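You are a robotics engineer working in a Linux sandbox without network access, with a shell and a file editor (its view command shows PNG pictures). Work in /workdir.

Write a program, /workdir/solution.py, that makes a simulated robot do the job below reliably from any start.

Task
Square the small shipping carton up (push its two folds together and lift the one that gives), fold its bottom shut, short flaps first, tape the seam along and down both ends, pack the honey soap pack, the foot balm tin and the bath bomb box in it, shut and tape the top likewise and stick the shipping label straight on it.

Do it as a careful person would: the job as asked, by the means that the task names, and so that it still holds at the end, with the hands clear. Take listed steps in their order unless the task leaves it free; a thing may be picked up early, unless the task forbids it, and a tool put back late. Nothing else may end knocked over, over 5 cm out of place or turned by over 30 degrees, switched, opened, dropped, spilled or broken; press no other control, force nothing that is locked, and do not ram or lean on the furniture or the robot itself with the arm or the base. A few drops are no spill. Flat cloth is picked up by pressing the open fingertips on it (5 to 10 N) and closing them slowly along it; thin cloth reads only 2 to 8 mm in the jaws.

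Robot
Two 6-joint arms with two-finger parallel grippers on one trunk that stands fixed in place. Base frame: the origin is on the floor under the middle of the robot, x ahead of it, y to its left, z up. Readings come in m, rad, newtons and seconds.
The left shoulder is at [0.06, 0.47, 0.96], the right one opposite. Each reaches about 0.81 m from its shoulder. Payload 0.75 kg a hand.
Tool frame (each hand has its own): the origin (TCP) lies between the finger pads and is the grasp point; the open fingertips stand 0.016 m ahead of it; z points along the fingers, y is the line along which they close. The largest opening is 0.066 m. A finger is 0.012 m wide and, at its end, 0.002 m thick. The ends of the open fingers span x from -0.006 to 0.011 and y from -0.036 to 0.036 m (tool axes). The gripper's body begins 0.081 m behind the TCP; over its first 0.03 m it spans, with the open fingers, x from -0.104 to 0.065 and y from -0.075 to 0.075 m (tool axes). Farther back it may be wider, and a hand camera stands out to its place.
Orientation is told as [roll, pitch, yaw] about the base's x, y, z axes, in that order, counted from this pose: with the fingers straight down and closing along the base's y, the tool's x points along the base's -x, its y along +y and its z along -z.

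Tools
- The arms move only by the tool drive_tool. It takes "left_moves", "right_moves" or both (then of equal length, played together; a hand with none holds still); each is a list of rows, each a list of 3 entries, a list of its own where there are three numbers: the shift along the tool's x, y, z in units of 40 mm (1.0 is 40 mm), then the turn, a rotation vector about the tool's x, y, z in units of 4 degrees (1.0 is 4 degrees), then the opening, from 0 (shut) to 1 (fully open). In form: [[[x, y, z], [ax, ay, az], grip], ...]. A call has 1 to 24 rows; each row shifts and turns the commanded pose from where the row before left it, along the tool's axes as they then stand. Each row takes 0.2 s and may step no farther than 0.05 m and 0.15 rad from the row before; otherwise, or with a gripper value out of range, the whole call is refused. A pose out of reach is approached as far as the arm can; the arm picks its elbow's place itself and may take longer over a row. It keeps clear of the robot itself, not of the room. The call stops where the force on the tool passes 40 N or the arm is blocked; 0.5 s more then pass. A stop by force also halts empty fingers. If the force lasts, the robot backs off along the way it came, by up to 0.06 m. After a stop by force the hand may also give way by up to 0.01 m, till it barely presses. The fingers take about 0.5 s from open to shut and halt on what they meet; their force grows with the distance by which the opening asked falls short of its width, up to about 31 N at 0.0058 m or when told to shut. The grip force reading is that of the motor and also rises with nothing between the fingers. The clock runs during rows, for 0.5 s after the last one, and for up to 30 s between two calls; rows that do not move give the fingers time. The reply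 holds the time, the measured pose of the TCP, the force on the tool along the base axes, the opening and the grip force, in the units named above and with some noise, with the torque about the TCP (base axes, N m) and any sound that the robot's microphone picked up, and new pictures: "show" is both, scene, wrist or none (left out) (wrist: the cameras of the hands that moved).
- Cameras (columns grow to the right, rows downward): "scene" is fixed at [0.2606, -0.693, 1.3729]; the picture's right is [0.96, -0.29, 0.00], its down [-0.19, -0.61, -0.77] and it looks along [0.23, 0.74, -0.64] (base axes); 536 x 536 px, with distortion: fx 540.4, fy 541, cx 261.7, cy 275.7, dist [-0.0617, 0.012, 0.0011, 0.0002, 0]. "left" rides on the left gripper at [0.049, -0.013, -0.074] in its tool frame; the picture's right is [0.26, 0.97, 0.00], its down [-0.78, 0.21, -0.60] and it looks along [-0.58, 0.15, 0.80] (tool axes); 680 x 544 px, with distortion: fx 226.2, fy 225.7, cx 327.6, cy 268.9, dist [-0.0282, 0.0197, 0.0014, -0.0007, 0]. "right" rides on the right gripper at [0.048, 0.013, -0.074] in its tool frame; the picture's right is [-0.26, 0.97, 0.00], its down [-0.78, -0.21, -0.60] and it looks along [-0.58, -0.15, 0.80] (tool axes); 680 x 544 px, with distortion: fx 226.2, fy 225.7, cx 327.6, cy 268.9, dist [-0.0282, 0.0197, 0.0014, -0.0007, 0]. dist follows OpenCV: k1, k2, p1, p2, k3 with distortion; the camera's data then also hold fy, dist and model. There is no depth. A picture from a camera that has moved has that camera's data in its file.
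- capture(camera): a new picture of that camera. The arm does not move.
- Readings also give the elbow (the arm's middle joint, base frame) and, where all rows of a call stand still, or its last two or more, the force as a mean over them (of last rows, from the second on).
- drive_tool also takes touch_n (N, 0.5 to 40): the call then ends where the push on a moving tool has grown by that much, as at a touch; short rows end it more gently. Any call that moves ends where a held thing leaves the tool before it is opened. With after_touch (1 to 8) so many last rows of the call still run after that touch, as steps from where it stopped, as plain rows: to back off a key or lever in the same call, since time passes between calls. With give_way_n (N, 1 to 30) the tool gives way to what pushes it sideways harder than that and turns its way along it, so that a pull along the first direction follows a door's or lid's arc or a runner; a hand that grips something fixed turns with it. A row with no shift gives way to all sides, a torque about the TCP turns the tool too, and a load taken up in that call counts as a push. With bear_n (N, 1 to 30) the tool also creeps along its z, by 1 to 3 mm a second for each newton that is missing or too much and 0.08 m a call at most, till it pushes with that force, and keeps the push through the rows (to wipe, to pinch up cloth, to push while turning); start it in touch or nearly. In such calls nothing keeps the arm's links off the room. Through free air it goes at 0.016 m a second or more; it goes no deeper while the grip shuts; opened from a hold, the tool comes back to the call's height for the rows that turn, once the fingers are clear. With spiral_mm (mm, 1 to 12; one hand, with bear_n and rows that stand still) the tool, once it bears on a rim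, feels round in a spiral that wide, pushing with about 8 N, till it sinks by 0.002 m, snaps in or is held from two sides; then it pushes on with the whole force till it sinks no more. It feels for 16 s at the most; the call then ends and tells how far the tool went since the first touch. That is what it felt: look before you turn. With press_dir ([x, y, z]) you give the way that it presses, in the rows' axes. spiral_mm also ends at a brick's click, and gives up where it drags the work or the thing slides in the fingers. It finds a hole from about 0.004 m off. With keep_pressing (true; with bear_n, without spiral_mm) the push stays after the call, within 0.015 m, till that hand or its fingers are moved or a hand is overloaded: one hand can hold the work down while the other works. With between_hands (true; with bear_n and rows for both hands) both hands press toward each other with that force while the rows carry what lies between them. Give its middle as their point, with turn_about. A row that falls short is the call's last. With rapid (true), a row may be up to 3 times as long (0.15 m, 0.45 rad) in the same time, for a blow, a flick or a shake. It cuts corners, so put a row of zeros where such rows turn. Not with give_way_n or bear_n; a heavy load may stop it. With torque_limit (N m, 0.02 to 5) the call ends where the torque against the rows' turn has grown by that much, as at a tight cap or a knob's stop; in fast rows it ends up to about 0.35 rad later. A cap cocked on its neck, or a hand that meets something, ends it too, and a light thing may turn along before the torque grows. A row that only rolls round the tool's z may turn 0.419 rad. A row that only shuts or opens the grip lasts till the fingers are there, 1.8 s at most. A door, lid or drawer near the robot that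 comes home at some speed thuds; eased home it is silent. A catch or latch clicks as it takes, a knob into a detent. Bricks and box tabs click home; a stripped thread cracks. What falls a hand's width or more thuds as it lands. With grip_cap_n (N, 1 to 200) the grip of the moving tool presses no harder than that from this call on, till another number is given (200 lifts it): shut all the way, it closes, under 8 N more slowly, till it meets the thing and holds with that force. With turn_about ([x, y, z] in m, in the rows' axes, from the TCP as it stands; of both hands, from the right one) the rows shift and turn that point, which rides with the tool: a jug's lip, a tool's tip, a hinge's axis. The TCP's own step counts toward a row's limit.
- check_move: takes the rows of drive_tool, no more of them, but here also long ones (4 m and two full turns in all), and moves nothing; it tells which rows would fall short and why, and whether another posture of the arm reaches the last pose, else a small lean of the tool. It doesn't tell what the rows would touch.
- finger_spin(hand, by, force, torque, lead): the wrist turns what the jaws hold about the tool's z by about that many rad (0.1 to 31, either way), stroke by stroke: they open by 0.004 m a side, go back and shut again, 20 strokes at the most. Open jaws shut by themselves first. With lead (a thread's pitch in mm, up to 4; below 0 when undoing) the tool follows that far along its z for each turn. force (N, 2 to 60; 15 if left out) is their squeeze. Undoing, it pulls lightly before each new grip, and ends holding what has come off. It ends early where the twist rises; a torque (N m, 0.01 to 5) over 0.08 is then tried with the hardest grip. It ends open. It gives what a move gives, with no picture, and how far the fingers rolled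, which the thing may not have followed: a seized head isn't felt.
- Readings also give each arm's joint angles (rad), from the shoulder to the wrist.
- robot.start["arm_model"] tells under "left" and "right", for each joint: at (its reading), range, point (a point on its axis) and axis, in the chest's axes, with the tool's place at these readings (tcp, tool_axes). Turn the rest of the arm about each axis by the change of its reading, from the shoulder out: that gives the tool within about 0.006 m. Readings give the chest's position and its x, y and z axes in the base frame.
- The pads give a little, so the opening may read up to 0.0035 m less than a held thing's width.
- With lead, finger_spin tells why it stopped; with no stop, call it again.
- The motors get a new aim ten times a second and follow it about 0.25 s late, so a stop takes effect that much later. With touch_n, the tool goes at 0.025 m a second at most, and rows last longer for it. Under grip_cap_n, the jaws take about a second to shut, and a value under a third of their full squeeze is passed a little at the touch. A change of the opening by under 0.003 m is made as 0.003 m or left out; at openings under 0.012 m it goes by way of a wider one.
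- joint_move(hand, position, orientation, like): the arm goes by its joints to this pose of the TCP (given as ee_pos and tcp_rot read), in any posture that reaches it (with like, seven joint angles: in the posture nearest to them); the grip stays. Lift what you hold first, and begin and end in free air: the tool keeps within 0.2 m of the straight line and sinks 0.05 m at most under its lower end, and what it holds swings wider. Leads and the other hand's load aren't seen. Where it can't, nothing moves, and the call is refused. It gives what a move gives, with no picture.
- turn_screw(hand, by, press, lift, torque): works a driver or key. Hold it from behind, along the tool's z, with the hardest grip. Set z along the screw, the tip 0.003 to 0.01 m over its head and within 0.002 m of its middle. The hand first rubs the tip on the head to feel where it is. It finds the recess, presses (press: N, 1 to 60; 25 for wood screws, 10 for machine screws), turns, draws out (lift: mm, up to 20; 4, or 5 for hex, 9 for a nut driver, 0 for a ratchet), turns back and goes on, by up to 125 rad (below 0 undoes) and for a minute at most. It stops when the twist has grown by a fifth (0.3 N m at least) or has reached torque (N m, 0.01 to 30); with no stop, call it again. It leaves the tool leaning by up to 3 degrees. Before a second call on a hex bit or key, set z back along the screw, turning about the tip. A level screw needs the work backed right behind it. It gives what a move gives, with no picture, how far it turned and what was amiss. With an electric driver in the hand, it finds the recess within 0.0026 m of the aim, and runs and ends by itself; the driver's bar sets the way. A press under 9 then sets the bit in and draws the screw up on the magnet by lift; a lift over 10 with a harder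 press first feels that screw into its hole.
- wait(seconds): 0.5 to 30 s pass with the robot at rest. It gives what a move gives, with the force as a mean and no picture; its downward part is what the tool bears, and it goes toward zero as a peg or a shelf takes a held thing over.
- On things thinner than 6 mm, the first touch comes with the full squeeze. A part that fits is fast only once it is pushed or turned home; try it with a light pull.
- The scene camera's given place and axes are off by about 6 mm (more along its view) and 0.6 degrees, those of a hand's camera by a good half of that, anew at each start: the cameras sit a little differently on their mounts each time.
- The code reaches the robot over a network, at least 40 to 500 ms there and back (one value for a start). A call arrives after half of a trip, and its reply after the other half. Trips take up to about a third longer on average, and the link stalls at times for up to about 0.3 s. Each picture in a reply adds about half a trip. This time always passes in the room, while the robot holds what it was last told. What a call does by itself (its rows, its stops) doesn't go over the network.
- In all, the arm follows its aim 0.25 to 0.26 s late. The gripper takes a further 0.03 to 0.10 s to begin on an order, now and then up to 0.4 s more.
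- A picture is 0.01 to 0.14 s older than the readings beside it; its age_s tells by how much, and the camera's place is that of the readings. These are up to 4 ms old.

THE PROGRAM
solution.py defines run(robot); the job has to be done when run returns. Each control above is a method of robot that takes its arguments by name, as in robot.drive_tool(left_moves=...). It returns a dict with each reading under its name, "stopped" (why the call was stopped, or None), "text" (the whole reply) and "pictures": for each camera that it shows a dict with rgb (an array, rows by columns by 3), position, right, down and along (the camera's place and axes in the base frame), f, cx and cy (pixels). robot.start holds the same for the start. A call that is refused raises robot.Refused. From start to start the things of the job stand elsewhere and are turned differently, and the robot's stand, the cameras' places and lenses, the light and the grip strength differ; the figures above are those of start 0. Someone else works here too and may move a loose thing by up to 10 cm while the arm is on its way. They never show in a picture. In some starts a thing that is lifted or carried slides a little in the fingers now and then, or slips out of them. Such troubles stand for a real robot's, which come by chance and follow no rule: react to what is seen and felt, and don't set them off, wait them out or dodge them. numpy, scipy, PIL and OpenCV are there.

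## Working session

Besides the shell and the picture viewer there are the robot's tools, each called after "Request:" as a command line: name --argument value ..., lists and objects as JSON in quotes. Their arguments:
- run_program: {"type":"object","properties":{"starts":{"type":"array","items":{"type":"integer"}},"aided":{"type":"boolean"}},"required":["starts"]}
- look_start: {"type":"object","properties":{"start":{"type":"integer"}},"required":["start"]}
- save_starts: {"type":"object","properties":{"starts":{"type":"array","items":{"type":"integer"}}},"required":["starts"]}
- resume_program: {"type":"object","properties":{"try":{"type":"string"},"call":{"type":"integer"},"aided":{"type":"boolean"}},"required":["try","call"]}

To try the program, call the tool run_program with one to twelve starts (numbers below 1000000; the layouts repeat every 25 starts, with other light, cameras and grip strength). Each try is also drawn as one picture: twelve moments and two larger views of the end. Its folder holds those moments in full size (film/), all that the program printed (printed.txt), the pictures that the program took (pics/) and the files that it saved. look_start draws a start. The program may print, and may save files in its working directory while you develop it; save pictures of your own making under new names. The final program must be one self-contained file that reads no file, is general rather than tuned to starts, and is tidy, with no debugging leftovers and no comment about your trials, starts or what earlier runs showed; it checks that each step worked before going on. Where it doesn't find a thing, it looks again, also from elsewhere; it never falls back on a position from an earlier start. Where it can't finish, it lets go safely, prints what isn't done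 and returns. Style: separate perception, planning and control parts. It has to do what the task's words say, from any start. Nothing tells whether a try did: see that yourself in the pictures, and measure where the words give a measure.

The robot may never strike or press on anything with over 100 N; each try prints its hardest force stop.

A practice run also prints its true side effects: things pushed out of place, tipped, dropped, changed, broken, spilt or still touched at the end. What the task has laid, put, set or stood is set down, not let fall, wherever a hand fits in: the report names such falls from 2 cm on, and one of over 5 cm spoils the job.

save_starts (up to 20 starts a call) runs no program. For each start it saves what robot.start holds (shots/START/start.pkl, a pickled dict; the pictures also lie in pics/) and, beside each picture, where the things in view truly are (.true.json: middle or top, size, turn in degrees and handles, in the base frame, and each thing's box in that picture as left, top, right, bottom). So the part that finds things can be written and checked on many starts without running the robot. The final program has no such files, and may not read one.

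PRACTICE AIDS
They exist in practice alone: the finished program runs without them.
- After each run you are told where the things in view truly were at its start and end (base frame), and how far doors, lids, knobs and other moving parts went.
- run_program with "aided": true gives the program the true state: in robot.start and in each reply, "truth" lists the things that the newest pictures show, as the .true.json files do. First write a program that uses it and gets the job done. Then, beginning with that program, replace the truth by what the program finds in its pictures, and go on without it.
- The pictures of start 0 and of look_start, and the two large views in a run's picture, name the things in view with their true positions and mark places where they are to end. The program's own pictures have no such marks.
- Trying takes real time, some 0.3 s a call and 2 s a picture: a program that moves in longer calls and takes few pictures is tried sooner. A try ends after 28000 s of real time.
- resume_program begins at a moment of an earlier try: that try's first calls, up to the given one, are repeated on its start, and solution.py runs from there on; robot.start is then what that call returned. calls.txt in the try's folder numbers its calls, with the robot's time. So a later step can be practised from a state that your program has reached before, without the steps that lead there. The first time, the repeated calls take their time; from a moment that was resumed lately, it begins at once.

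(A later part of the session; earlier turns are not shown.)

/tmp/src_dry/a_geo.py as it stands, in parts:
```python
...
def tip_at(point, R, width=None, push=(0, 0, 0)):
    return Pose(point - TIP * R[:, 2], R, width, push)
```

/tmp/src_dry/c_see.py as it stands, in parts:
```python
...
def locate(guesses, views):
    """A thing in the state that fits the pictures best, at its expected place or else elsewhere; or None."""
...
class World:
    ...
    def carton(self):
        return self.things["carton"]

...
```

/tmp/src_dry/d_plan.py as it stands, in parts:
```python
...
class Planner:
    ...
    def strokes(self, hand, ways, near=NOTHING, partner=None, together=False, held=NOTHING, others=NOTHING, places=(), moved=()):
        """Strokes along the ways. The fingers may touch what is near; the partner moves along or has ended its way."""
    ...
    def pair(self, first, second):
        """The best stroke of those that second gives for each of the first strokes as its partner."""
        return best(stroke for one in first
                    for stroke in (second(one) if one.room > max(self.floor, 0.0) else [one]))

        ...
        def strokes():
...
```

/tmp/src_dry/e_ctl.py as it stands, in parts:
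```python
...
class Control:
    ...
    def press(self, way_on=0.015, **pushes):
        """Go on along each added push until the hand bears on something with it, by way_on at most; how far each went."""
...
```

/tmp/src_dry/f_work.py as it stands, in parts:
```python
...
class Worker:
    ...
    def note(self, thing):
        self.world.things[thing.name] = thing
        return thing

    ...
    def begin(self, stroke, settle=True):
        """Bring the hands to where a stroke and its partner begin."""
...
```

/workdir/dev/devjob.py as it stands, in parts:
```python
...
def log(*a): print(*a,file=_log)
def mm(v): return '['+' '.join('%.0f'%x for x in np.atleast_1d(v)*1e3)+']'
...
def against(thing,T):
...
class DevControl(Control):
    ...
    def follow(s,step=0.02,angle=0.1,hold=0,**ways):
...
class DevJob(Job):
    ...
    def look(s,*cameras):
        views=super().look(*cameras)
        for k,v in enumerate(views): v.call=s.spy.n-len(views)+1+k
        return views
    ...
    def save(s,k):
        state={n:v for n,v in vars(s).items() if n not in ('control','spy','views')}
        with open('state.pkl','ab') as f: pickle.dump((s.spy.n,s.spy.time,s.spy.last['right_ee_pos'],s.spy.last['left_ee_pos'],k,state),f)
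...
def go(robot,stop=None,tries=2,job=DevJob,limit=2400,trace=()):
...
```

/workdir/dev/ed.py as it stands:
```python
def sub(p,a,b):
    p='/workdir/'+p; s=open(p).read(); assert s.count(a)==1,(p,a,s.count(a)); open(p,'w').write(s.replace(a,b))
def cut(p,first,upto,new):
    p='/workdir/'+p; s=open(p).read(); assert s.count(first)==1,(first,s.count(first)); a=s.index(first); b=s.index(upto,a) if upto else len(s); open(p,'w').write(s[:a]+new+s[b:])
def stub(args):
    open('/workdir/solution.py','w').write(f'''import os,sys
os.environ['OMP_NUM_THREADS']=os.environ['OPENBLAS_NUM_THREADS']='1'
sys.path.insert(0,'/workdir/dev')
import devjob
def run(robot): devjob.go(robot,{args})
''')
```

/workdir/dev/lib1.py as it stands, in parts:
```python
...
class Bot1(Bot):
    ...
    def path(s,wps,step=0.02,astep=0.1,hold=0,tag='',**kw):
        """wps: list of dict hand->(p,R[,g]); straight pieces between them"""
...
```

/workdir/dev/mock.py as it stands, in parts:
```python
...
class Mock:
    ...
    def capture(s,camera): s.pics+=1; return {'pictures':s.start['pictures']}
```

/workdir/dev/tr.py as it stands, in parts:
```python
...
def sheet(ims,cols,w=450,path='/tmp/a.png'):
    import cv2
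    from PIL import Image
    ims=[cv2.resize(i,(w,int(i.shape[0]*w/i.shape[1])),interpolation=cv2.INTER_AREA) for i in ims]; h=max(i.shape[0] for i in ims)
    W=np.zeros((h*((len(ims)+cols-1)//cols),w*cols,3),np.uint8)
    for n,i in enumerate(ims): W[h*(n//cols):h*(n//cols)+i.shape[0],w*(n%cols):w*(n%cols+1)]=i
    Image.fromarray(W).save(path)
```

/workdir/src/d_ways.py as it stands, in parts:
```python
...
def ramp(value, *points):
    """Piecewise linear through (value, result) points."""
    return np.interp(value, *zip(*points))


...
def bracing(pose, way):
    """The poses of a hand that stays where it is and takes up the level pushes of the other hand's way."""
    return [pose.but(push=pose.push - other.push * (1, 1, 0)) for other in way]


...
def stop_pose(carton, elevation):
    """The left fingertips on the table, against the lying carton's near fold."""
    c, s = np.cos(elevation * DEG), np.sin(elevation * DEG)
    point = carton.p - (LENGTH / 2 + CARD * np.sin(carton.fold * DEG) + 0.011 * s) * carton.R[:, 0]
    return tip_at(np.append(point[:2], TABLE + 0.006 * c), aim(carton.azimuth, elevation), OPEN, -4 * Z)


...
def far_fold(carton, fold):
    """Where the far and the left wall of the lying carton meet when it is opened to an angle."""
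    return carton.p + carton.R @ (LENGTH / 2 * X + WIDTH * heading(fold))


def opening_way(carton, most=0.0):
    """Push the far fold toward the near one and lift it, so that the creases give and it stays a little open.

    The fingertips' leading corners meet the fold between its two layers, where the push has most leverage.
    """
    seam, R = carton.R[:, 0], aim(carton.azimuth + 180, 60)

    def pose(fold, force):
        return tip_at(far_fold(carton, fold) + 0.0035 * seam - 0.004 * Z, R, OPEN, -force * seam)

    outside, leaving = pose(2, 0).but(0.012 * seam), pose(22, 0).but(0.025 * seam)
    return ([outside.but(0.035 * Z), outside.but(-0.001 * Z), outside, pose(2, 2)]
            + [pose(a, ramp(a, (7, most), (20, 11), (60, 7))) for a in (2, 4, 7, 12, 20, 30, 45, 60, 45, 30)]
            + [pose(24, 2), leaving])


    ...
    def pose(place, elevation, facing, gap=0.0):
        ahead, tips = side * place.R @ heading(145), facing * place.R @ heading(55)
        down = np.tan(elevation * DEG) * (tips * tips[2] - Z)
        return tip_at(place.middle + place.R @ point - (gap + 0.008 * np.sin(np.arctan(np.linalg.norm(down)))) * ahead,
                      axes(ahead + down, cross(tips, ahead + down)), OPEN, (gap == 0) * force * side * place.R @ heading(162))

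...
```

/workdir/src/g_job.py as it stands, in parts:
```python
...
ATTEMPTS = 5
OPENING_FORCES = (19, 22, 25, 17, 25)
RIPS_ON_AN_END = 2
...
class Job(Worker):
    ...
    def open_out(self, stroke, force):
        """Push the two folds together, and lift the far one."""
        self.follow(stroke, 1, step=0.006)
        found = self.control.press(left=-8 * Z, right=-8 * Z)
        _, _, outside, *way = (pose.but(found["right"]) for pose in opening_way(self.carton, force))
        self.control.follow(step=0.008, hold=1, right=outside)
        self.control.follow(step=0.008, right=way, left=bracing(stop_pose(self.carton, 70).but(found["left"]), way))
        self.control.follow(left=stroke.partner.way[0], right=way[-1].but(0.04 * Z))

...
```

```bash
cd /workdir && cut -c1-200 runs/077_start5/log.txt | sed -n '71,$p' | grep -A1 "open_out\.[0-5] \|press" | grep -v "^--\|drag" | cut -c1-150 | head -60; grep -v "^    [a-z]" runs/073_start5/log.txt | cut -c1-150 | head -32
```

```text
    press [0 0 -0] [0 0 -2] #452 L[352 -74 757] lag[-1 0 0] a0.1 w65.9 F[-4 6 10] R[285 -483 756] lag[0 0 1] a0.5 w65.9 F[-2 -3 9]
    open_out:44 #453 R[286 -484 757] lag[-1 1 1] a0.5 w65.9 F[0 0 -2]
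      open_out.0 #454 R[289 -471 758] lag[-2 -1 -0] a0.4 w65.9 F[2 -1 -1] L[352 -77 756] lag[-2 -2 0] a0.6 w65.9 F[-2 8 5]
         [4 -0 -1]~2 true fold 2.0 [? 1 -0 -0] [0 0 0 0] yaw -99.0 tilt 0
      open_out.1 #456 R[288 -468 759] lag[-0 -3 -1] a0.3 w65.9 F[-2 -19 2] L[342 -85 757] lag[8 6 -0] a0.6 w65.9 F[0 25 2]
         [6 -0 -2]~2 true fold 2.0 [0 ? -0 -0] [0 0 0 0] yaw -99.0 tilt 0
      open_out.2 #458 R[287 -468 761] lag[0 -3 2] a0.6 w65.9 F[-2 -17 -3] L[342 -85 757] lag[8 6 -0] a0.6 w65.9 F[1 22 3]
         [6 -0 -3]~4 true fold 3.1 [0 ? -0 -0] [0 0 0 0] yaw -99.0 tilt 0
      open_out.3 #460 R[287 -468 769] lag[1 -2 2] a0.5 w65.9 F[-2 -17 -1] L[342 -85 757] lag[8 6 -1] a0.6 w65.9 F[2 22 2]
         [6 -0 -7]~7 true fold 5.9 [0 ? -0 -0] [0 0 0 0] yaw -99.0 tilt 0
      open_out.4 #462 R[288 -467 782] lag[0 -1 2] a0.6 w65.9 F[-2 -13 -2] L[342 -86 756] lag[8 7 0] a0.5 w65.9 F[2 14 4]
         [6 -0 -13]~14 true fold 10.7 [0 ? -1 -0] [0 0 0 0] yaw -99.0 tilt 0
      open_out.5 #464 R[286 -453 804] lag[3 -9 -0] a2.0 w65.9 F[1 -0 -2] L[312 -102 756] lag[38 24 0] a3.3 w65.9 F[1 -2 2]
         [14 9 -3]~20 true fold 2.0 [0 ? 1 ?] [0 ? 0 ?] yaw -95.0 tilt 0
    press [0 0 -3] #503 R[319 -140 762] lag[0 2 -0] a0.5 w0.0 F[0 -1 10]
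    press [0 0 1] #529 R[324 -304 767] lag[0 -1 -1] a0.3 w0.0 F[2 2 6]
    press [0 0 -0] [0 0 -2] #558 L[360 -50 757] lag[0 2 0] a0.6 w65.9 F[-0 2 10] R[298 -458 757] lag[2 -1 1] a0.6 w65.6 F[-2 1 4]
    open_out:44 #559 R[299 -458 759] lag[1 -0 0] a0.5 w65.9 F[0 1 -1]
      open_out.0 #560 R[302 -445 759] lag[-1 -1 -0] a0.3 w65.9 F[2 -2 -1] L[361 -50 757] lag[-1 -3 0] a0.4 w65.9 F[-3 9 10]
         [4 0 -1]~2 true fold 2.0 [? 0 -0 -0] [0 0 0 -0] yaw -98.0 tilt 0
      open_out.1 #562 R[301 -441 759] lag[1 -5 -0] a0.6 w65.9 F[-1 -10 -2] L[352 -57 756] lag[7 4 1] a0.5 w65.9 F[0 15 3]
         [7 -2 -1]~2 true fold 2.0 [0 ? -0 -0] [0 0 0 -0] yaw -99.0 tilt 0
      open_out.2 #564 R[301 -442 763] lag[1 -4 1] a0.5 w65.9 F[-0 -11 -2] L[353 -58 757] lag[7 5 -0] a0.5 w65.9 F[1 13 2]
         [8 -2 -3]~4 true fold 3.4 [0 ? -0 -0] [0 0 0 -0] yaw -99.0 tilt 0
      open_out.3 #566 R[302 -441 770] lag[0 -4 1] a0.5 w65.9 F[-0 -11 -2] L[352 -58 757] lag[7 5 0] a0.5 w65.9 F[2 14 4]
         [8 -2 -7]~7 true fold 6.1 [0 ? -0 -0] [0 0 0 -0] yaw -99.0 tilt 0
      open_out.4 #568 R[301 -440 784] lag[1 -3 1] a0.5 w65.9 F[0 -9 -2] L[352 -58 757] lag[8 5 0] a0.5 w65.9 F[2 11 5]
         [8 -2 -14]~11 true fold 7.7 [0 ? -1 -0] [0 0 0 -0] yaw -99.0 tilt 1
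      open_out.5 #570 R[300 -427 805] lag[3 -11 -1] a1.5 w65.9 F[1 1 -1] L[329 -76 759] lag[31 22 -2] a3.1 w65.9 F[-1 2 1]
         [14 5 -3]~19 true fold 2.0 [0 ? 1 ?] [-0 ? 0 ?] yaw -95.0 tilt 0
    press [0 0 -3] #608 R[334 -108 762] lag[-1 -0 0] a0.2 w0.0 F[-0 -1 14]
    press [0 0 0] [0 0 -3] #641 L[368 -74 757] lag[-1 -1 0] a0.4 w65.9 F[0 1 10] R[296 -485 756] lag[0 2 -0] a0.4 w65.9 F[-2 -3 12]
    open_out:44 #642 R[297 -486 757] lag[-1 2 1] a0.4 w65.9 F[1 1 -0]
      open_out.0 #643 R[299 -471 757] lag[-0 -1 -0] a0.1 w65.9 F[0 -1 -1] L[369 -75 756] lag[-3 -5 1] a0.9 w65.9 F[-2 8 6]
         [4 0 -2]~3 true fold 2.0 [? 0 -0 -0] [0 0 0 -0] yaw -100.0 tilt 0
      open_out.1 #645 R[296 -467 757] lag[3 -5 1] a0.6 w65.9 F[-3 -17 2] L[359 -85 757] lag[7 5 0] a0.4 w65.9 F[0 22 3]
         [7 -2 -2]~2 true fold 2.0 [0 0 -0 -0] [? 0 0 -0] yaw -100.0 tilt 0
      open_out.2 #647 R[297 -467 760] lag[2 -4 2] a0.6 w65.9 F[-2 -15 -2] L[359 -85 756] lag[7 5 1] a0.4 w65.9 F[2 23 3]
         [7 -2 -3]~3 true fold 2.6 [0 ? -0 -0] [0 0 0 -0] yaw -100.0 tilt 0
      open_out.3 #649 R[298 -468 768] lag[1 -3 2] a0.4 w65.9 F[-3 -17 -1] L[358 -85 756] lag[8 5 1] a0.5 w65.9 F[2 21 2]
         [7 -2 -7]~7 true fold 5.3 [0 ? -0 -0] [0 0 0 -0] yaw -100.0 tilt 0
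      open_out.4 #651 R[300 -467 781] lag[-1 -2 2] a0.7 w65.9 F[-2 -14 -2] L[359 -86 756] lag[8 5 1] a0.4 w65.9 F[3 13 3]
         [8 -2 -13]~14 true fold 10.7 [0 ? -1 -0] [0 0 0 -0] yaw -100.0 tilt 0
      open_out.5 #653 R[296 -451 803] lag[4 -12 0] a2.0 w65.9 F[2 -0 -2] L[329 -104 757] lag[37 24 1] a3.2 w65.6 F[-1 -0 5]
         [16 8 -4]~20 true fold 2.0 [0 ? 0 ?] [-0 ? 0 ?] yaw -95.0 tilt 0
restored /workdir/runs/072_start5/state.pkl 280 2
== 2 square the carton up #280 t508 cpu1
  confirm #288 t514 carton [331 -254 745] az-103.4 [0 0 -1 -0 3] err[4 -0 -1]~3 true fold 2.0 [0 0 -0 0] [0 0 -0 0] yaw -103.0 tilt 0 agree 0.95 0s
  ready for square_up #292 right room 12 
outside R tip [276 1 0] L tip [-128 -2 -0] push [0 0 0] [4 -0 -1]~3 true fold 2.0
down R tip [276 -1 0] L tip [-128 -3 -1] push [0 0 -8] [4 -0 -1]~3 true fold 2.0
pose 0 aim [263 -1 0] R tip [262 -2 -0] L tip [-125 -2 -3] push [0 2 -3] [4 -0 -1]~3 true fold 2.0
pose 1 aim [263 -1 0] R tip [261 -1 -1] L tip [-113 -3 6] push [3 11 -2] [5 1 -1]~2 true fold 2.0
pose 2 aim [263 7 0] R tip [262 7 -1] L tip [-111 -3 8] push [3 11 -0] [7 1 -6]~4 true fold 2.0
pose 3 aim [261 20 0] R tip [262 18 -1] L tip [-111 -3 8] push [3 11 -0] [7 1 -11]~7 true fold 3.5
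pose 4 aim [254 45 0] R tip [247 45 4] L tip [-89 -2 32] push [3 11 -0] [15 7 -3]~18 true fold 2.0
pose 5 aim [243 69 0] R tip [237 67 2] L tip [-90 -2 30] push [2 10 -0] [15 7 -3]~18 true fold 2.0
Traceback (most recent call last):
  File "/workdir/dev/devjob.py", line 137, in go
  File "/workdir/src/g_job.py", line 28, in square_up
  File "/workdir/dev/x1.py", line 17, in open_out
RuntimeError: done
```

```bash
cd /workdir && PYTHONPATH=dev python3 - <<'EOF'
from ed import *
sub('src/d_ways.py','aim(carton.azimuth + 180, 60)\n','aim(carton.azimuth + 180, 58)\n')
sub('src/d_ways.py','[pose(a, ramp(a, (7, most), (20, 11), (60, 7))) for a in (2, 4, 7, 12, 20, 30, 45, 60, 45, 30)]','[pose(a, most * ramp(a, (20, 1), (60, 0.62))) for a in (2, 5, 10, 20, 30, 45, 60)]')
sub('src/d_ways.py','+ [pose(24, 2), leaving])','+ [pose(45, 7), pose(30, 4), pose(24, 2), leaving])')
sub('src/g_job.py','press(left=-8 * Z, right=-8 * Z)','press(left=-10 * Z, right=-13 * Z)')
sub('src/g_job.py','OPENING_FORCES = (19, 22, 25, 17, 25)','OPENING_FORCES = (19, 22, 25, 16, 25)')
stub("stop=4,tries=1,trace=['open_out','bend']")
EOF
```

```text
(no output)
```

Request:
resume_program --try "072_start5" --call 280 --aided true

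```text
start 5: the program ran to its end; ended at 1124 s after 486 calls; force stops 0; side effects: none; picture: runs/078_start5/film.png
truly, at the start (base frame, m): small shipping carton middle [0.416, -0.253, 0.742], turned -110.0 degrees; honey soap pack middle [0.484, -0.078, 0.754], turned -1.0 degrees; small shipping carton inside top [0.374, -0.238, 0.818], turned -110.0 degrees; foot balm tin middle [0.418, 0.122, 0.756], turned -98.0 degrees; bath bomb box middle [0.357, -0.032, 0.761], turned 17.0 degrees; shipping label middle [0.572, 0.047, 0.815], turned -107.0 degrees; small shipping carton back top flap middle [0.449, -0.424, 0.751], turned to 0.0 degrees (shut 90.0, open 0.0); small shipping carton back wall middle [0.365, -0.394, 0.751], turned to 178.0 degrees (shut 90.0, open 0.0); small shipping carton front top flap middle [0.5, -0.283, 0.742], turned to 0.0 degrees (shut 90.0, open 0.0); small shipping carton left top flap middle [0.508, -0.249, 0.748], turned to 0.0 degrees (shut 90.0, open 0.0); small shipping carton left wall middle [0.428, -0.22, 0.748], turned to 2.0 degrees (shut 90.0, open 0.0); small shipping carton back bottom flap middle [0.281, -0.364, 0.751], turned to 0.0 degrees (shut 90.0, open 0.0); small shipping carton left bottom flap middle [0.348, -0.191, 0.748], turned to 0.0 degrees (shut 90.0, open 0.0); label feeder middle [0.597, 0.04, 0.777], turned -107.0 degrees; small shipping carton front bottom flap middle [0.332, -0.223, 0.742], turned to 0.0 degrees (shut 90.0, open 0.0); leaflet middle [0.758, -0.426, 0.873], turned -97.0 degrees
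truly, at the end (base frame, m): small shipping carton middle [0.295, -0.231, 0.742], turned -87.0 degrees; honey soap pack middle [0.389, 0.325, 0.754], turned 157.0 degrees; small shipping carton inside top [0.25, -0.233, 0.818], turned -87.0 degrees; foot balm tin middle [0.492, 0.349, 0.756], turned -86.0 degrees; bath bomb box middle [0.593, 0.347, 0.761], turned -13.0 degrees; shipping label middle [0.572, 0.047, 0.815], turned -107.0 degrees; small shipping carton back wall middle [0.303, -0.38, 0.751], turned to 178.0 degrees (shut 90.0, open 0.0); small shipping carton back bottom flap middle [0.214, -0.385, 0.751], turned to -0.3 degrees (shut 90.0, open 0.0); small shipping carton left wall middle [0.293, -0.196, 0.748], turned to 2.0 degrees (shut 90.0, open 0.0); small shipping carton left bottom flap middle [0.208, -0.2, 0.748], turned to -0.1 degrees (shut 90.0, open 0.0); small shipping carton back top flap middle [0.392, -0.376, 0.751], turned to 0.2 degrees (shut 90.0, open 0.0); small shipping carton left top flap middle [0.378, -0.191, 0.748], turned to -0.0 degrees (shut 90.0, open 0.0); small shipping carton front bottom flap middle [0.206, -0.235, 0.742], turned to 0.5 degrees (shut 90.0, open 0.0); small shipping carton front top flap middle [0.384, -0.226, 0.742], turned to 0.3 degrees (shut 90.0, open 0.0); blue tape gun middle [0.452, -0.631, 0.769], turned -1.0 degrees; label feeder middle [0.597, 0.04, 0.777], turned -107.0 degrees
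truly, parts that move: small shipping carton back top flap turns from 90 (shut) to 0 (open) degrees: 0 at the start, 0 to 0.2 on the way, 0.2 at the end; small shipping carton back wall turns from 90 (shut) to 0 (open) degrees: 178 at the start, 168.7 to 178 on the way, 178 at the end; small shipping carton front top flap turns from 90 (shut) to 0 (open) degrees: 0 at the start, 0 to 0.3 on the way, 0.3 at the end; small shipping carton left top flap turns from 90 (shut) to 0 (open) degrees: 0 at the start, 0 to 0.3 on the way, -0 at the end; small shipping carton left wall turns from 90 (shut) to 0 (open) degrees: 2 at the start, 2 to 11.3 on the way, 2 at the end; small shipping carton back bottom flap turns from 90 (shut) to 0 (open) degrees: 0 at the start, -0.3 to 0.4 on the way, -0.3 at the end; small shipping carton left bottom flap turns from 90 (shut) to 0 (open) degrees: 0 at the start, -0.1 to 0 on the way, -0.1 at the end; small shipping carton front bottom flap turns from 90 (shut) to 0 (open) degrees: 0 at the start, 0 to 0.6 on the way, 0.5 at the end
gave up at square the carton up
```

```bash
cd /workdir; cut -c1-170 runs/078_start5/log.txt | sed 's/\[[-0-9? ]*\] \[[-0-9? ]*\] yaw/yaw/' | awk '/^         \[/{printf " ==>%s\n", substr($0,9); next} {printf "%s%s", (NR>1 && prev!~/^         \[/ ? "\n":""), $0; } {prev=$0}' | grep -v '^$' | head -64
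```

```text
restored /workdir/runs/077_start5/state.pkl 280 2
== 2 square the carton up #280 t508 cpu0
  confirm #291 t517 carton [331 -254 745] az-103.4 [0 0 -1 -0 3] err[4 -0 -1]~3 true fold 2.0 yaw -103.0 tilt 0 agree 0.94 0s
  ready for square_up #297 right room 12 
    open_out:41 #298 R[282 -458 759] lag[1 1 1] a0.1 w65.9 F[-0 1 1] L[380 -51 757] lag[-1 -3 0] a0.4 w65.9 F[-1 -0 2]
    press [0 0 -0] [0 0 -2] #300 L[382 -52 757] lag[-3 -2 0] a0.3 w65.9 F[-1 2 12] R[283 -459 756] lag[0 2 1] a0.3 w65.9 F[-3 -3 15]
    open_out:44 #301 R[284 -460 757] lag[-1 2 0] a0.5 w65.9 F[1 -1 -2]
      open_out.0 #302 R[287 -446 758] lag[-1 0 -0] a0.4 w65.9 F[1 -0 -1] L[382 -56 757] lag[-4 -3 0] a0.9 w65.6 F[-3 7 6] ==> [4 -0 -1]~3 true fold 2.0 yaw -103.0 tilt 0
      open_out.1 #304 R[286 -444 759] lag[-0 -2 -1] a0.2 w65.9 F[-2 -11 -2] L[371 -65 756] lag[7 6 1] a0.6 w65.9 F[2 16 5] ==> [7 -0 -1]~3 true fold 2.0 yaw -104.0 tilt 0
      open_out.2 #306 R[284 -443 764] lag[2 -2 1] a0.6 w65.9 F[-2 -11 -2] L[371 -65 757] lag[7 6 -0] a0.5 w65.9 F[3 16 3] ==> [8 -0 -4]~5 true fold 4.0 yaw -104.0 tilt 0
      open_out.3 #308 R[285 -442 779] lag[1 -2 -0] a0.3 w65.9 F[-1 -11 -3] L[370 -66 757] lag[8 7 -0] a0.5 w65.9 F[2 14 4] ==> [7 -0 -11]~12 true fold 9.5 yaw -104.0 tilt 0
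      open_out.4 #310 R[283 -423 804] lag[5 -15 0] a2.5 w65.9 F[1 0 -2] L[316 -97 759] lag[61 38 -2] a5.5 w65.9 F[-3 3 1] ==> [28 30 -3]~25 true fold 2.0 yaw -93.0 tilt 0
      open_out.5 #312 R[287 -414 829] lag[3 -13 -2] a2.3 w65.9 F[-1 -0 -1] L[324 -95 759] lag[54 36 -2] a5.2 w65.9 F[-1 -0 -0] ==> [28 30 -3]~25 true fold 2.0 yaw -93.0 tilt 0
      open_out.6 #314 R[295 -392 861] lag[1 -11 -3] a1.7 w65.9 F[-1 1 -1] L[332 -90 758] lag[46 31 -1] a4.6 w65.9 F[-0 -0 -0] ==> [28 30 -3]~25 true fold 2.0 yaw -93.0 tilt 0
      open_out.7 #316 R[302 -363 884] lag[1 -10 -2] a1.4 w65.9 F[-1 -0 -1] L[340 -85 757] lag[38 26 0] a3.8 w65.9 F[1 -2 0] ==> [28 30 -3]~25 true fold 2.0 yaw -93.0 tilt 0
      open_out.8 #318 R[296 -397 859] lag[-0 -6 -1] a0.8 w65.9 F[0 1 2] L[340 -85 757] lag[38 26 0] a3.7 w65.9 F[-0 -6 5] ==> [28 30 -3]~25 true fold 2.0 yaw -93.0 tilt 0
      open_out.9 #320 R[289 -422 828] lag[1 -4 0] a0.6 w65.9 F[0 -0 1] L[340 -84 756] lag[38 25 0] a3.4 w65.9 F[-2 -7 5] ==> [28 30 -3]~25 true fold 2.0 yaw -93.0 tilt 0
      open_out.10 #322 R[288 -431 813] lag[0 -2 0] a0.5 w65.9 F[0 0 1] L[343 -82 757] lag[35 23 -1] a3.4 w65.6 F[-2 -7 4] ==> [28 30 -3]~25 true fold 2.0 yaw -93.0 tilt 0
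      open_out.11 #324 R[283 -459 808] lag[-1 -1 1] a0.3 w65.9 F[-1 2 0] L[346 -80 757] lag[32 21 -0] a3.2 w65.9 F[-5 -4 7] ==> [28 30 -3]~25 true fold 2.0 yaw -93.0 tilt 0
    open_out:46 #326 L[382 -51 794] lag[-3 -3 -2] a0.6 w65.9 F[3 -3 -1] R[282 -459 850] lag[0 -1 -1] a0.3 w65.9 F[0 0 -1]
  locate #334 t566 carton [304 -301 745] az-93.0 [0 0 -1 -0 3] err[5 0 -1]~3 true fold 2.0 yaw -93.0 tilt 0 agree 0.98 1s
  confirm #342 t582 carton [304 -300 745] az-93.5 [0 0 -1 -0 3] err[5 1 -1]~2 true fold 2.0 yaw -93.0 tilt 0 agree 0.96 0s
  ready for bring #343 right room 12 to [320 -301 745] -100
    drag:249 #344 R[315 -134 766] lag[-1 -1 -1] a0.3 w0.0 F[0 1 1]
    press [0 0 -2] #346 R[313 -136 763] lag[1 1 0] a0.5 w0.0 F[-0 -1 10]
    drag:252 #347 R[348 -141 763] lag[0 2 -0] a0.1 w0.0 F[-4 -0 7]
    drag:253 #348 R[350 -144 814] lag[-2 3 -1] a0.1 w0.0 F[0 -1 -1]
  locate #358 t603 carton [321 -306 745] az-99.8 [0 1 -1 -0 3] err[5 0 -2]~2 true fold 2.0 yaw -100.0 tilt 0 agree 0.98 1s
  confirm #365 t611 carton [321 -306 745] az-100.0 [0 1 -1 -0 3] err[5 1 -1]~2 true fold 2.0 yaw -100.0 tilt 0 agree 0.95 0s
  ready for bring #368 right room 12 to [330 -250 745] -100
    drag:249 #369 R[319 -305 766] lag[1 -1 -1] a0.2 w0.0 F[-2 -2 14]
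    press [0 0 2] #371 R[319 -305 767] lag[2 -1 -0] a0.1 w0.0 F[0 2 5]
    drag:252 #372 R[330 -252 767] lag[-0 2 0] a0.4 w0.0 F[-2 -5 10]
    drag:253 #373 R[329 -250 815] lag[2 -2 1] a0.4 w0.0 F[-0 0 -1]
  locate #382 t634 carton [331 -252 746] az-99.3 [1 -0 -0 -0 3] err[4 1 -1]~2 true fold 2.0 yaw -99.0 tilt 0 agree 0.96 1s
  confirm #393 t647 carton [331 -253 745] az-99.6 [0 -0 -0 -0 3] err[4 -0 -1]~2 true fold 2.0 yaw -99.0 tilt 0 agree 0.96 0s
  ready for square_up #397 right room 12 
    open_out:41 #398 R[293 -460 759] lag[2 1 0] a0.5 w65.9 F[-0 -0 2] L[365 -51 756] lag[0 1 1] a0.3 w65.9 F[-2 3 3]
    press [0 0 0] [0 0 -3] #400 L[366 -52 757] lag[-1 1 1] a0.6 w65.6 F[0 -1 9] R[294 -460 756] lag[2 1 0] a0.2 w65.6 F[-4 -1 16]
    open_out:44 #401 R[294 -460 757] lag[1 1 1] a0.4 w65.9 F[0 -0 -1]
      open_out.0 #402 R[298 -446 758] lag[0 -1 -1] a0.2 w65.9 F[1 1 -1] L[365 -52 756] lag[-1 -3 1] a0.5 w65.9 F[-1 8 8] ==> [4 -0 -1]~2 true fold 2.0 yaw -99.0 tilt 0
      open_out.1 #404 R[297 -444 759] lag[1 -3 -1] a0.4 w65.9 F[-2 -15 -0] L[354 -61 757] lag[10 6 0] a0.5 w65.9 F[4 17 3] ==> [7 -1 -1]~2 true fold 2.0 yaw -100.0 tilt 0
      open_out.2 #406 R[296 -444 765] lag[1 -3 0] a0.5 w65.9 F[-1 -14 -2] L[354 -61 757] lag[10 6 0] a0.5 w65.9 F[3 16 -0] ==> [8 -0 -5]~5 true fold 4.5 yaw -100.0 tilt 0
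      open_out.3 #408 R[296 -442 778] lag[2 -3 1] a0.4 w65.9 F[-2 -15 -1] L[354 -61 757] lag[10 6 0] a0.5 w65.9 F[4 18 4] ==> [8 -1 -11]~12 true fold 9.3 yaw -100.0 tilt 0
      open_out.4 #410 R[294 -420 804] lag[5 -18 -0] a2.9 w65.9 F[0 -1 -2] L[293 -96 759] lag[71 41 -2] a6.2 w65.9 F[-2 2 -0] ==> [26 28 -3]~26 true fold 2.0 yaw -89.0 tilt 0
      open_out.5 #412 R[296 -410 829] lag[5 -17 -2] a2.6 w65.9 F[0 -0 -2] L[306 -92 761] lag[58 37 -4] a5.4 w65.9 F[-2 3 0] ==> [26 28 -3]~26 true fold 2.0 yaw -89.0 tilt 0
      open_out.6 #414 R[302 -390 859] lag[3 -14 -1] a2.3 w65.9 F[-0 0 -2] L[314 -88 761] lag[50 33 -4] a4.6 w65.9 F[0 1 0] ==> [26 28 -3]~26 true fold 2.0 yaw -89.0 tilt 0
      open_out.7 #416 R[307 -360 884] lag[3 -13 -2] a1.8 w65.9 F[-0 0 -2] L[322 -83 760] lag[42 28 -2] a4.1 w65.9 F[0 2 1] ==> [26 28 -3]~26 true fold 2.0 yaw -89.0 tilt 0
      open_out.8 #418 R[305 -398 859] lag[0 -5 -1] a1.0 w65.9 F[0 1 1] L[339 -73 756] lag[25 17 1] a2.4 w65.9 F[-3 3 2] ==> [26 28 -3]~26 true fold 2.0 yaw -89.0 tilt 0
      open_out.9 #420 R[300 -425 827] lag[0 -2 0] a0.5 w65.9 F[-0 0 1] L[339 -73 756] lag[25 18 1] a2.1 w65.9 F[-1 -2 6] ==> [26 28 -3]~26 true fold 2.0 yaw -89.0 tilt 0
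      open_out.10 #422 R[299 -433 814] lag[0 -1 -1] a0.4 w65.9 F[1 0 2] L[339 -73 756] lag[25 18 1] a2.1 w65.9 F[-2 -2 8] ==> [26 28 -3]~26 true fold 2.0 yaw -89.0 tilt 0
      open_out.11 #424 R[295 -462 807] lag[0 1 2] a0.5 w65.9 F[-2 1 -0] L[340 -71 756] lag[24 16 1] a2.1 w65.9 F[-3 -3 6] ==> [26 28 -3]~26 true fold 2.0 yaw -89.0 tilt 0
    open_out:46 #426 L[367 -51 795] lag[-2 1 -3] a0.4 w65.9 F[2 -4 -1] R[295 -462 847] lag[0 1 1] a0.4 w65.9 F[-0 1 -2]
  locate #434 t693 carton [306 -297 745] az-88.6 [0 0 -0 -0 2] err[4 1 -2]~3 true fold 2.0 yaw -89.0 tilt 0 agree 0.98 1s
  confirm #444 t711 carton [306 -297 745] az-89.1 [0 0 -0 -0 2] err[4 1 -1]~2 true fold 2.0 yaw -89.0 tilt 0 agree 0.95 0s
  ready for bring #445 right room 12 to [332 -299 745] -100
    drag:249 #446 R[302 -132 765] lag[1 1 -0] a0.5 w0.0 F[-0 -1 1]
    press [0 0 -2] #448 R[303 -133 763] lag[1 1 0] a0.3 w0.0 F[-1 -2 10]
    drag:252 #449 R[361 -137 762] lag[-0 1 0] a0.3 w0.0 F[-5 -1 10]
    drag:253 #450 R[364 -138 811] lag[-3 1 1] a0.2 w0.0 F[0 1 -1]
  locate #460 t733 carton [353 -303 745] az-93.7 [0 -0 -1 -1 2] err[4 1 -2]~2 true fold 2.0 yaw -93.0 tilt 0 agree 0.98 1s
  confirm #467 t742 carton [353 -303 745] az-93.4 [0 -0 -1 -1 2] err[3 1 -2]~2 true fold 2.0 yaw -93.0 tilt 0 agree 0.96 0s
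  ready for bring #469 right room 12 to [337 -301 745] -100
    drag:249 #470 R[341 -468 764] lag[2 -0 1] a0.2 w0.0 F[1 -1 1]
```

```bash
cd /workdir && cat > dev/x1.py <<'EOF'
from devjob import *
import d_ways,d_plan
from PIL import Image
class J(DevJob):
    def trial(s,el,lel,F,angles,pics=False,ldown=4,dz=0.001,prof=((20,1),(60,0.62))):
        def way_of(carton):
            seam,R=carton.R[:,0],aim(carton.azimuth+180,el)
            def pose(fold,force): return tip_at(far_fold(carton,fold)+0.0035*seam-0.005*Z,R,OPEN,-force*seam)
            o=pose(2,0).but(0.012*seam); return [o.but(0.035*Z),o,o.but(dz*Z),pose(2,2).but(dz*Z)]+[pose(a,F*ramp(a,*prof)).but(dz*Z) for a in [2]+angles]
        def stop_of(carton):
            o=stop_pose(carton,lel).but(-0.005*carton.R[:,0],push=(0,0,0)); return [o.but(0.035*Z),o]
        s.note(locate([s.carton],s.look('scene','right','left')) or s.carton); c=s.carton; seam=c.R[:,0]
        k=s.plan.pair(s.plan.strokes('left',[stop_of(c)]),lambda stop:s.plan.strokes('right',[way_of(c)],partner=stop))
        log('##',el,lel,F,ldown,dz,'room',k.room)
        if k.room<=-0.005 or k.way is None: return
        s.begin(k); s.follow(k,1,step=0.006); found=s.control.press(left=-10*Z,right=-13*Z)
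        way=[p.but(found['right']) for p in k.way[2:]]; stop=stop_pose(c,lel).but(found['left'],push=-ldown*Z)
        s.control.follow(step=0.008,hold=1,right=way[0])
        s.control.follow(step=0.008,right=way[1:3],left=bracing(stop,way[1:3]))
        for a,w in zip(angles,way[3:]):
            s.control.follow(step=0.004,hold=1,right=[w],left=bracing(stop,[w]))
            s.spy.capture(camera='scene'); T=s.spy.truth; r,l=(s.arm[h].now.tip for h in ('right','left'))
            if pics:
                for h in HANDS: Image.fromarray(s.spy.capture(camera=h)['pictures'][h]['rgb']).save(f'x_{el}_{lel}_{a:02d}_{h}.png')
            t=against(c,T).split(' err')[-1].split(' [')[0]; log('  a',a,'R tip',mm((r-c.p)@c.R),'L tip',mm((l-c.p)@c.R),'read %.0f %.0f'%(s.arm['right'].force@seam,s.arm['left'].force@seam),t,against(c,T).split('] yaw')[-1],
              'A',mm((np.array(T['C left wall']['pivot'])-c.p)@c.R) if 'C left wall' in T else '', 'front',mm((np.array(T['C']['centre'])-c.p)@c.R) if 'C' in T else '')
            if abs(s.arm['right'].force@seam)<3: break
        s.control.follow(step=0.006,right=[w.but(push=(0,0,0)),w.but(0.03*seam+0.02*Z,push=(0,0,0))],left=[stop.but(push=(0,0,0)),k.partner.way[0]])
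    def square_up(s):
        s.trial(58,70,19,[5,8,10,11,12,13,14,16,18,20],True)
        raise RuntimeError('done')
EOF
cat > solution.py <<'EOF'
import os,sys
os.environ['OMP_NUM_THREADS']=os.environ['OPENBLAS_NUM_THREADS']='1'
sys.path.insert(0,'/workdir/dev')
import devjob,x1
def run(robot): devjob.go(robot,tries=1,job=x1.J)
EOF
cat dev/tr.py
```

```text
"""truth helpers for the new src"""
import sys,pickle,json,glob,time; sys.path.insert(0,'/workdir/src'); sys.path.insert(0,'/workdir/dev')
import numpy as np
np.set_printoptions(precision=3,suppress=True,linewidth=200)
def truth(lst): return {t['name'].replace('small shipping carton','C'):t for t in lst or []}
def overlay(view,things,rgb=None,k=1):
    import cv2
    from c_see import Outline
    im=(view.rgb if rgb is None else rgb).copy()
    im=cv2.resize(im,None,fx=k,fy=k)
    for t in things:
        for u in Outline(view,t,t.blocks(),0.004).pixels: cv2.circle(im,tuple(np.round((u+0.5)*k-0.5).astype(int).tolist()),0 if k<1.5 else 1,(255,0,0),-1)
    return im
def sheet(ims,cols,w=450,path='/tmp/a.png'):
    import cv2
    from PIL import Image
    ims=[cv2.resize(i,(w,int(i.shape[0]*w/i.shape[1])),interpolation=cv2.INTER_AREA) for i in ims]; h=max(i.shape[0] for i in ims)
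    W=np.zeros((h*((len(ims)+cols-1)//cols),w*cols,3),np.uint8)
    for n,i in enumerate(ims): W[h*(n//cols):h*(n//cols)+i.shape[0],w*(n%cols):w*(n%cols+1)]=i
    Image.fromarray(W).save(path)
```

Request:
resume_program --try "072_start5" --call 280 --aided true

```text
start 5: the program ran to its end; ended at 553 s after 45 calls; force stops 0; side effects: none; picture: runs/079_start5/film.png
truly, at the start (base frame, m): small shipping carton middle [0.416, -0.253, 0.742], turned -110.0 degrees; honey soap pack middle [0.484, -0.078, 0.754], turned -1.0 degrees; small shipping carton inside top [0.374, -0.238, 0.818], turned -110.0 degrees; foot balm tin middle [0.418, 0.122, 0.756], turned -98.0 degrees; bath bomb box middle [0.357, -0.032, 0.761], turned 17.0 degrees; shipping label middle [0.572, 0.047, 0.815], turned -107.0 degrees; small shipping carton back top flap middle [0.449, -0.424, 0.751], turned to 0.0 degrees (shut 90.0, open 0.0); small shipping carton back wall middle [0.365, -0.394, 0.751], turned to 178.0 degrees (shut 90.0, open 0.0); small shipping carton front top flap middle [0.5, -0.283, 0.742], turned to 0.0 degrees (shut 90.0, open 0.0); small shipping carton left top flap middle [0.508, -0.249, 0.748], turned to 0.0 degrees (shut 90.0, open 0.0); small shipping carton left wall middle [0.428, -0.22, 0.748], turned to 2.0 degrees (shut 90.0, open 0.0); small shipping carton back bottom flap middle [0.281, -0.364, 0.751], turned to 0.0 degrees (shut 90.0, open 0.0); small shipping carton left bottom flap middle [0.348, -0.191, 0.748], turned to 0.0 degrees (shut 90.0, open 0.0); label feeder middle [0.597, 0.04, 0.777], turned -107.0 degrees; small shipping carton front bottom flap middle [0.332, -0.223, 0.742], turned to 0.0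 degrees (shut 90.0, open 0.0); leaflet middle [0.758, -0.426, 0.873], turned -97.0 degrees
truly, at the end (base frame, m): small shipping carton middle [0.303, -0.229, 0.742], turned -93.0 degrees; honey soap pack middle [0.389, 0.325, 0.754], turned 157.0 degrees; small shipping carton inside top [0.258, -0.227, 0.818], turned -93.0 degrees; foot balm tin middle [0.492, 0.349, 0.756], turned -86.0 degrees; bath bomb box middle [0.593, 0.347, 0.761], turned -13.0 degrees; shipping label middle [0.572, 0.047, 0.815], turned -107.0 degrees; small shipping carton right wall middle [0.294, -0.414, 0.744], turned to 2.0 degrees (shut 90.0, open 0.0); small shipping carton back wall middle [0.296, -0.379, 0.751], turned to 178.0 degrees (shut 90.0, open 0.0); small shipping carton right bottom flap middle [0.209, -0.41, 0.744], turned to -0.3 degrees (shut 90.0, open 0.0); small shipping carton right top flap middle [0.379, -0.418, 0.744], turned to 0.2 degrees (shut 90.0, open 0.0); small shipping carton back bottom flap middle [0.207, -0.375, 0.75], turned to 0.7 degrees (shut 90.0, open 0.0); small shipping carton left top flap middle [0.389, -0.198, 0.748], turned to 0.2 degrees (shut 90.0, open 0.0); small shipping carton back top flap middle [0.385, -0.383, 0.751], turned to 0.0 degrees (shut 90.0, open 0.0); small shipping carton left wall middle [0.305, -0.194, 0.748], turned to 2.0 degrees (shut 90.0, open 0.0); small shipping carton front top flap middle [0.392, -0.234, 0.742], turned to 0.2 degrees (shut 90.0, open 0.0); small shipping carton left bottom flap middle [0.22, -0.19, 0.748], turned to -0.0 degrees (shut 90.0, open 0.0)
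truly, parts that move: small shipping carton back top flap turns from 90 (shut) to 0 (open) degrees: 0 at the start, 0 to 0 on the way, 0 at the end; small shipping carton back wall turns from 90 (shut) to 0 (open) degrees: 178 at the start, 169.2 to 178 on the way, 178 at the end; small shipping carton front top flap turns from 90 (shut) to 0 (open) degrees: 0 at the start, 0 to 0.2 on the way, 0.2 at the end; small shipping carton left top flap turns from 90 (shut) to 0 (open) degrees: 0 at the start, 0 to 0.3 on the way, 0.2 at the end; small shipping carton left wall turns from 90 (shut) to 0 (open) degrees: 2 at the start, 2 to 10.8 on the way, 2 at the end; small shipping carton back bottom flap turns from 90 (shut) to 0 (open) degrees: 0 at the start, 0 to 3.9 on the way, 0.7 at the end; small shipping carton left bottom flap turns from 90 (shut) to 0 (open) degrees: 0 at the start, 0 to 0 on the way, -0 at the end; small shipping carton front bottom flap turns from 90 (shut) to 0 (open) degrees: 0 at the start, 0 to 0.6 on the way, 0.4 at the end
crash at square the carton up
```

```bash
cd /workdir; grep -v "^    [a-z]" runs/079_start5/log.txt | cut -c1-170; ls runs/079_start5/ | head -40
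```

```text
restored /workdir/runs/078_start5/state.pkl 280 2
== 2 square the carton up #280 t508 cpu1
## 58 70 19 4 0.001 room 0.012
  a 5 R tip [260 5 1] L tip [-113 -3 4] read 12 -16 [5 -1 -4]~5 true fold 4.0  -103.0 tilt 0 A [41 10 4] front [0 -3 5]
  a 8 R tip [259 13 0] L tip [-113 -3 4] read 12 -15 [5 -1 -8]~9 true fold 7.2  -103.0 tilt 0 A [40 18 6] front [1 -3 6]
  a 10 R tip [258 20 2] L tip [-113 -2 4] read 11 -15 [5 -1 -11]~12 true fold 9.5  -103.0 tilt 0 A [39 24 5] front [0 -3 5]
  a 11 R tip [258 21 2] L tip [-113 -3 4] read 12 -16 [5 -1 -12]~13 true fold 10.2  -103.0 tilt 0 A [39 26 5] front [0 -3 5]
  a 12 R tip [258 24 3] L tip [-113 -3 4] read 11 -14 [5 -1 -13]~14 true fold 10.8  -103.0 tilt 0 A [39 28 5] front [1 -3 4]
  a 13 R tip [258 25 3] L tip [-113 -3 4] read 12 -15 [5 -1 -14]~14 true fold 10.8  -103.0 tilt 0 A [39 28 5] front [1 -2 4]
  a 14 R tip [258 28 4] L tip [-113 -3 4] read 14 -17 [5 -1 -15]~15 true fold 10.7  -103.0 tilt 1 A [39 29 5] front [1 -2 4]
  a 16 R tip [245 36 8] L tip [-66 -0 54] read -1 -2 [28 32 -3]~26 true fold 2.0  -93.0 tilt 0 A [96 4 26] front [57 -3 33]
Traceback (most recent call last):
  File "/workdir/dev/devjob.py", line 137, in go
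  File "/workdir/dev/x1.py", line 31, in square_up
RuntimeError: done

calls.txt
film
film.png
log.txt
pics
printed.txt
solution.py
state.pkl
x_58_70_05_left.png
x_58_70_05_right.png
x_58_70_08_left.png
x_58_70_08_right.png
x_58_70_10_left.png
x_58_70_10_right.png
x_58_70_11_left.png
x_58_70_11_right.png
x_58_70_12_left.png
x_58_70_12_right.png
x_58_70_13_left.png
x_58_70_13_right.png
x_58_70_14_left.png
x_58_70_14_right.png
x_58_70_16_left.png
x_58_70_16_right.png
```

```bash
cd /workdir && python3 - <<'EOF'
import sys; sys.path.insert(0,'dev')
from tr import *
from PIL import Image
ims=[np.array(Image.open(f'runs/079_start5/x_58_70_{a:02d}_{h}.png'))[150:450,180:500] for h in ('right','left') for a in (5,12,14)]
sheet(ims,3,520)
EOF
```

```text
(no output)
```

View /tmp/a.png

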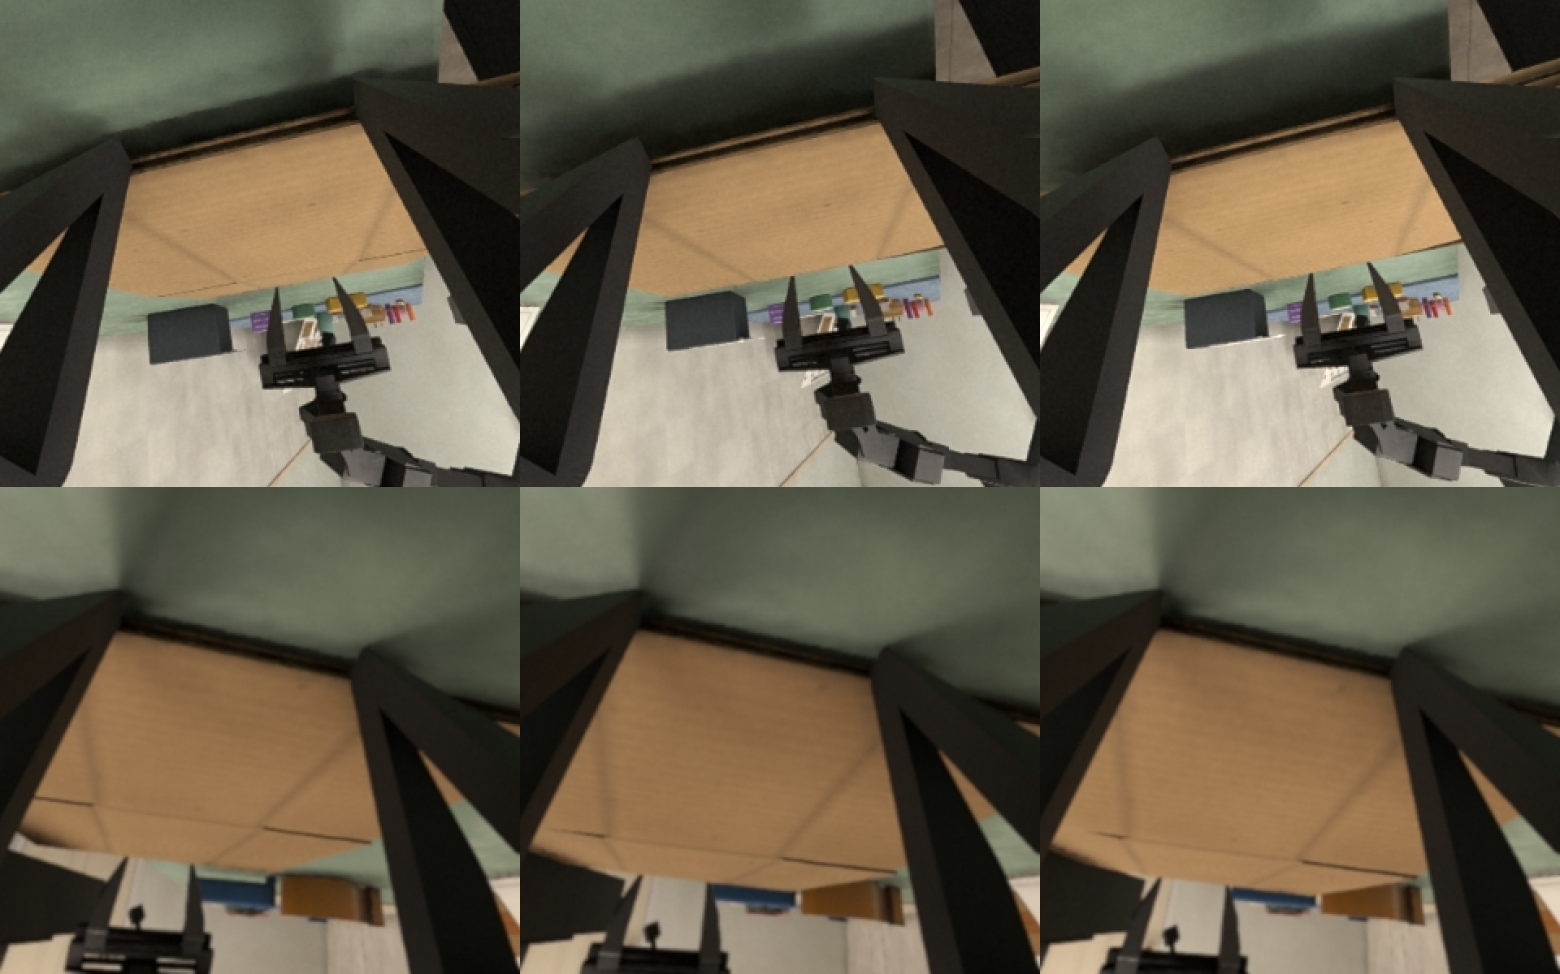

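```bash
cd /workdir && PYTHONPATH=dev python3 - <<'EOF'
from ed import *
cut('dev/x1.py','        for a,w in zip(angles,way[3:]):','        s.control.follow(step=0.006,right=[w.but','''        for a,w in zip(angles,way[3:]):
          for _ in range(5):
            w=w.but(push=-F*seam)
            s.control.follow(step=0.004,hold=1,right=[w],left=bracing(stop,[w]))
            s.spy.capture(camera='scene'); T=s.spy.truth; r,l=(s.arm[h].now.tip for h in ('right','left'))
            t=against(c,T).split(' err')[-1].split(' [')[0]; log('  a',a,'F',F,'R tip',mm((r-c.p)@c.R),'L tip',mm((l-c.p)@c.R),'read %.0f %.0f'%(s.arm['right'].force@seam,s.arm['left'].force@seam),t,against(c,T).split('] yaw')[-1],
              'front',mm((np.array(T['C']['centre'])-c.p)@c.R) if 'C' in T else '')
            fold=float(t.split()[-1].replace('?','99'))
            if abs(s.arm['right'].force@seam)<3 or fold>a-2 or F>=31: break
            F+=3
          if abs(s.arm['right'].force@seam)<3: break
''')
sub('dev/x1.py','s.trial(58,70,19,[5,8,10,11,12,13,14,16,18,20],True)','s.trial(58,70,13,[5,7,9,11,13,15,17,19,22,25,30])')
EOF
```

```text
(no output)
```

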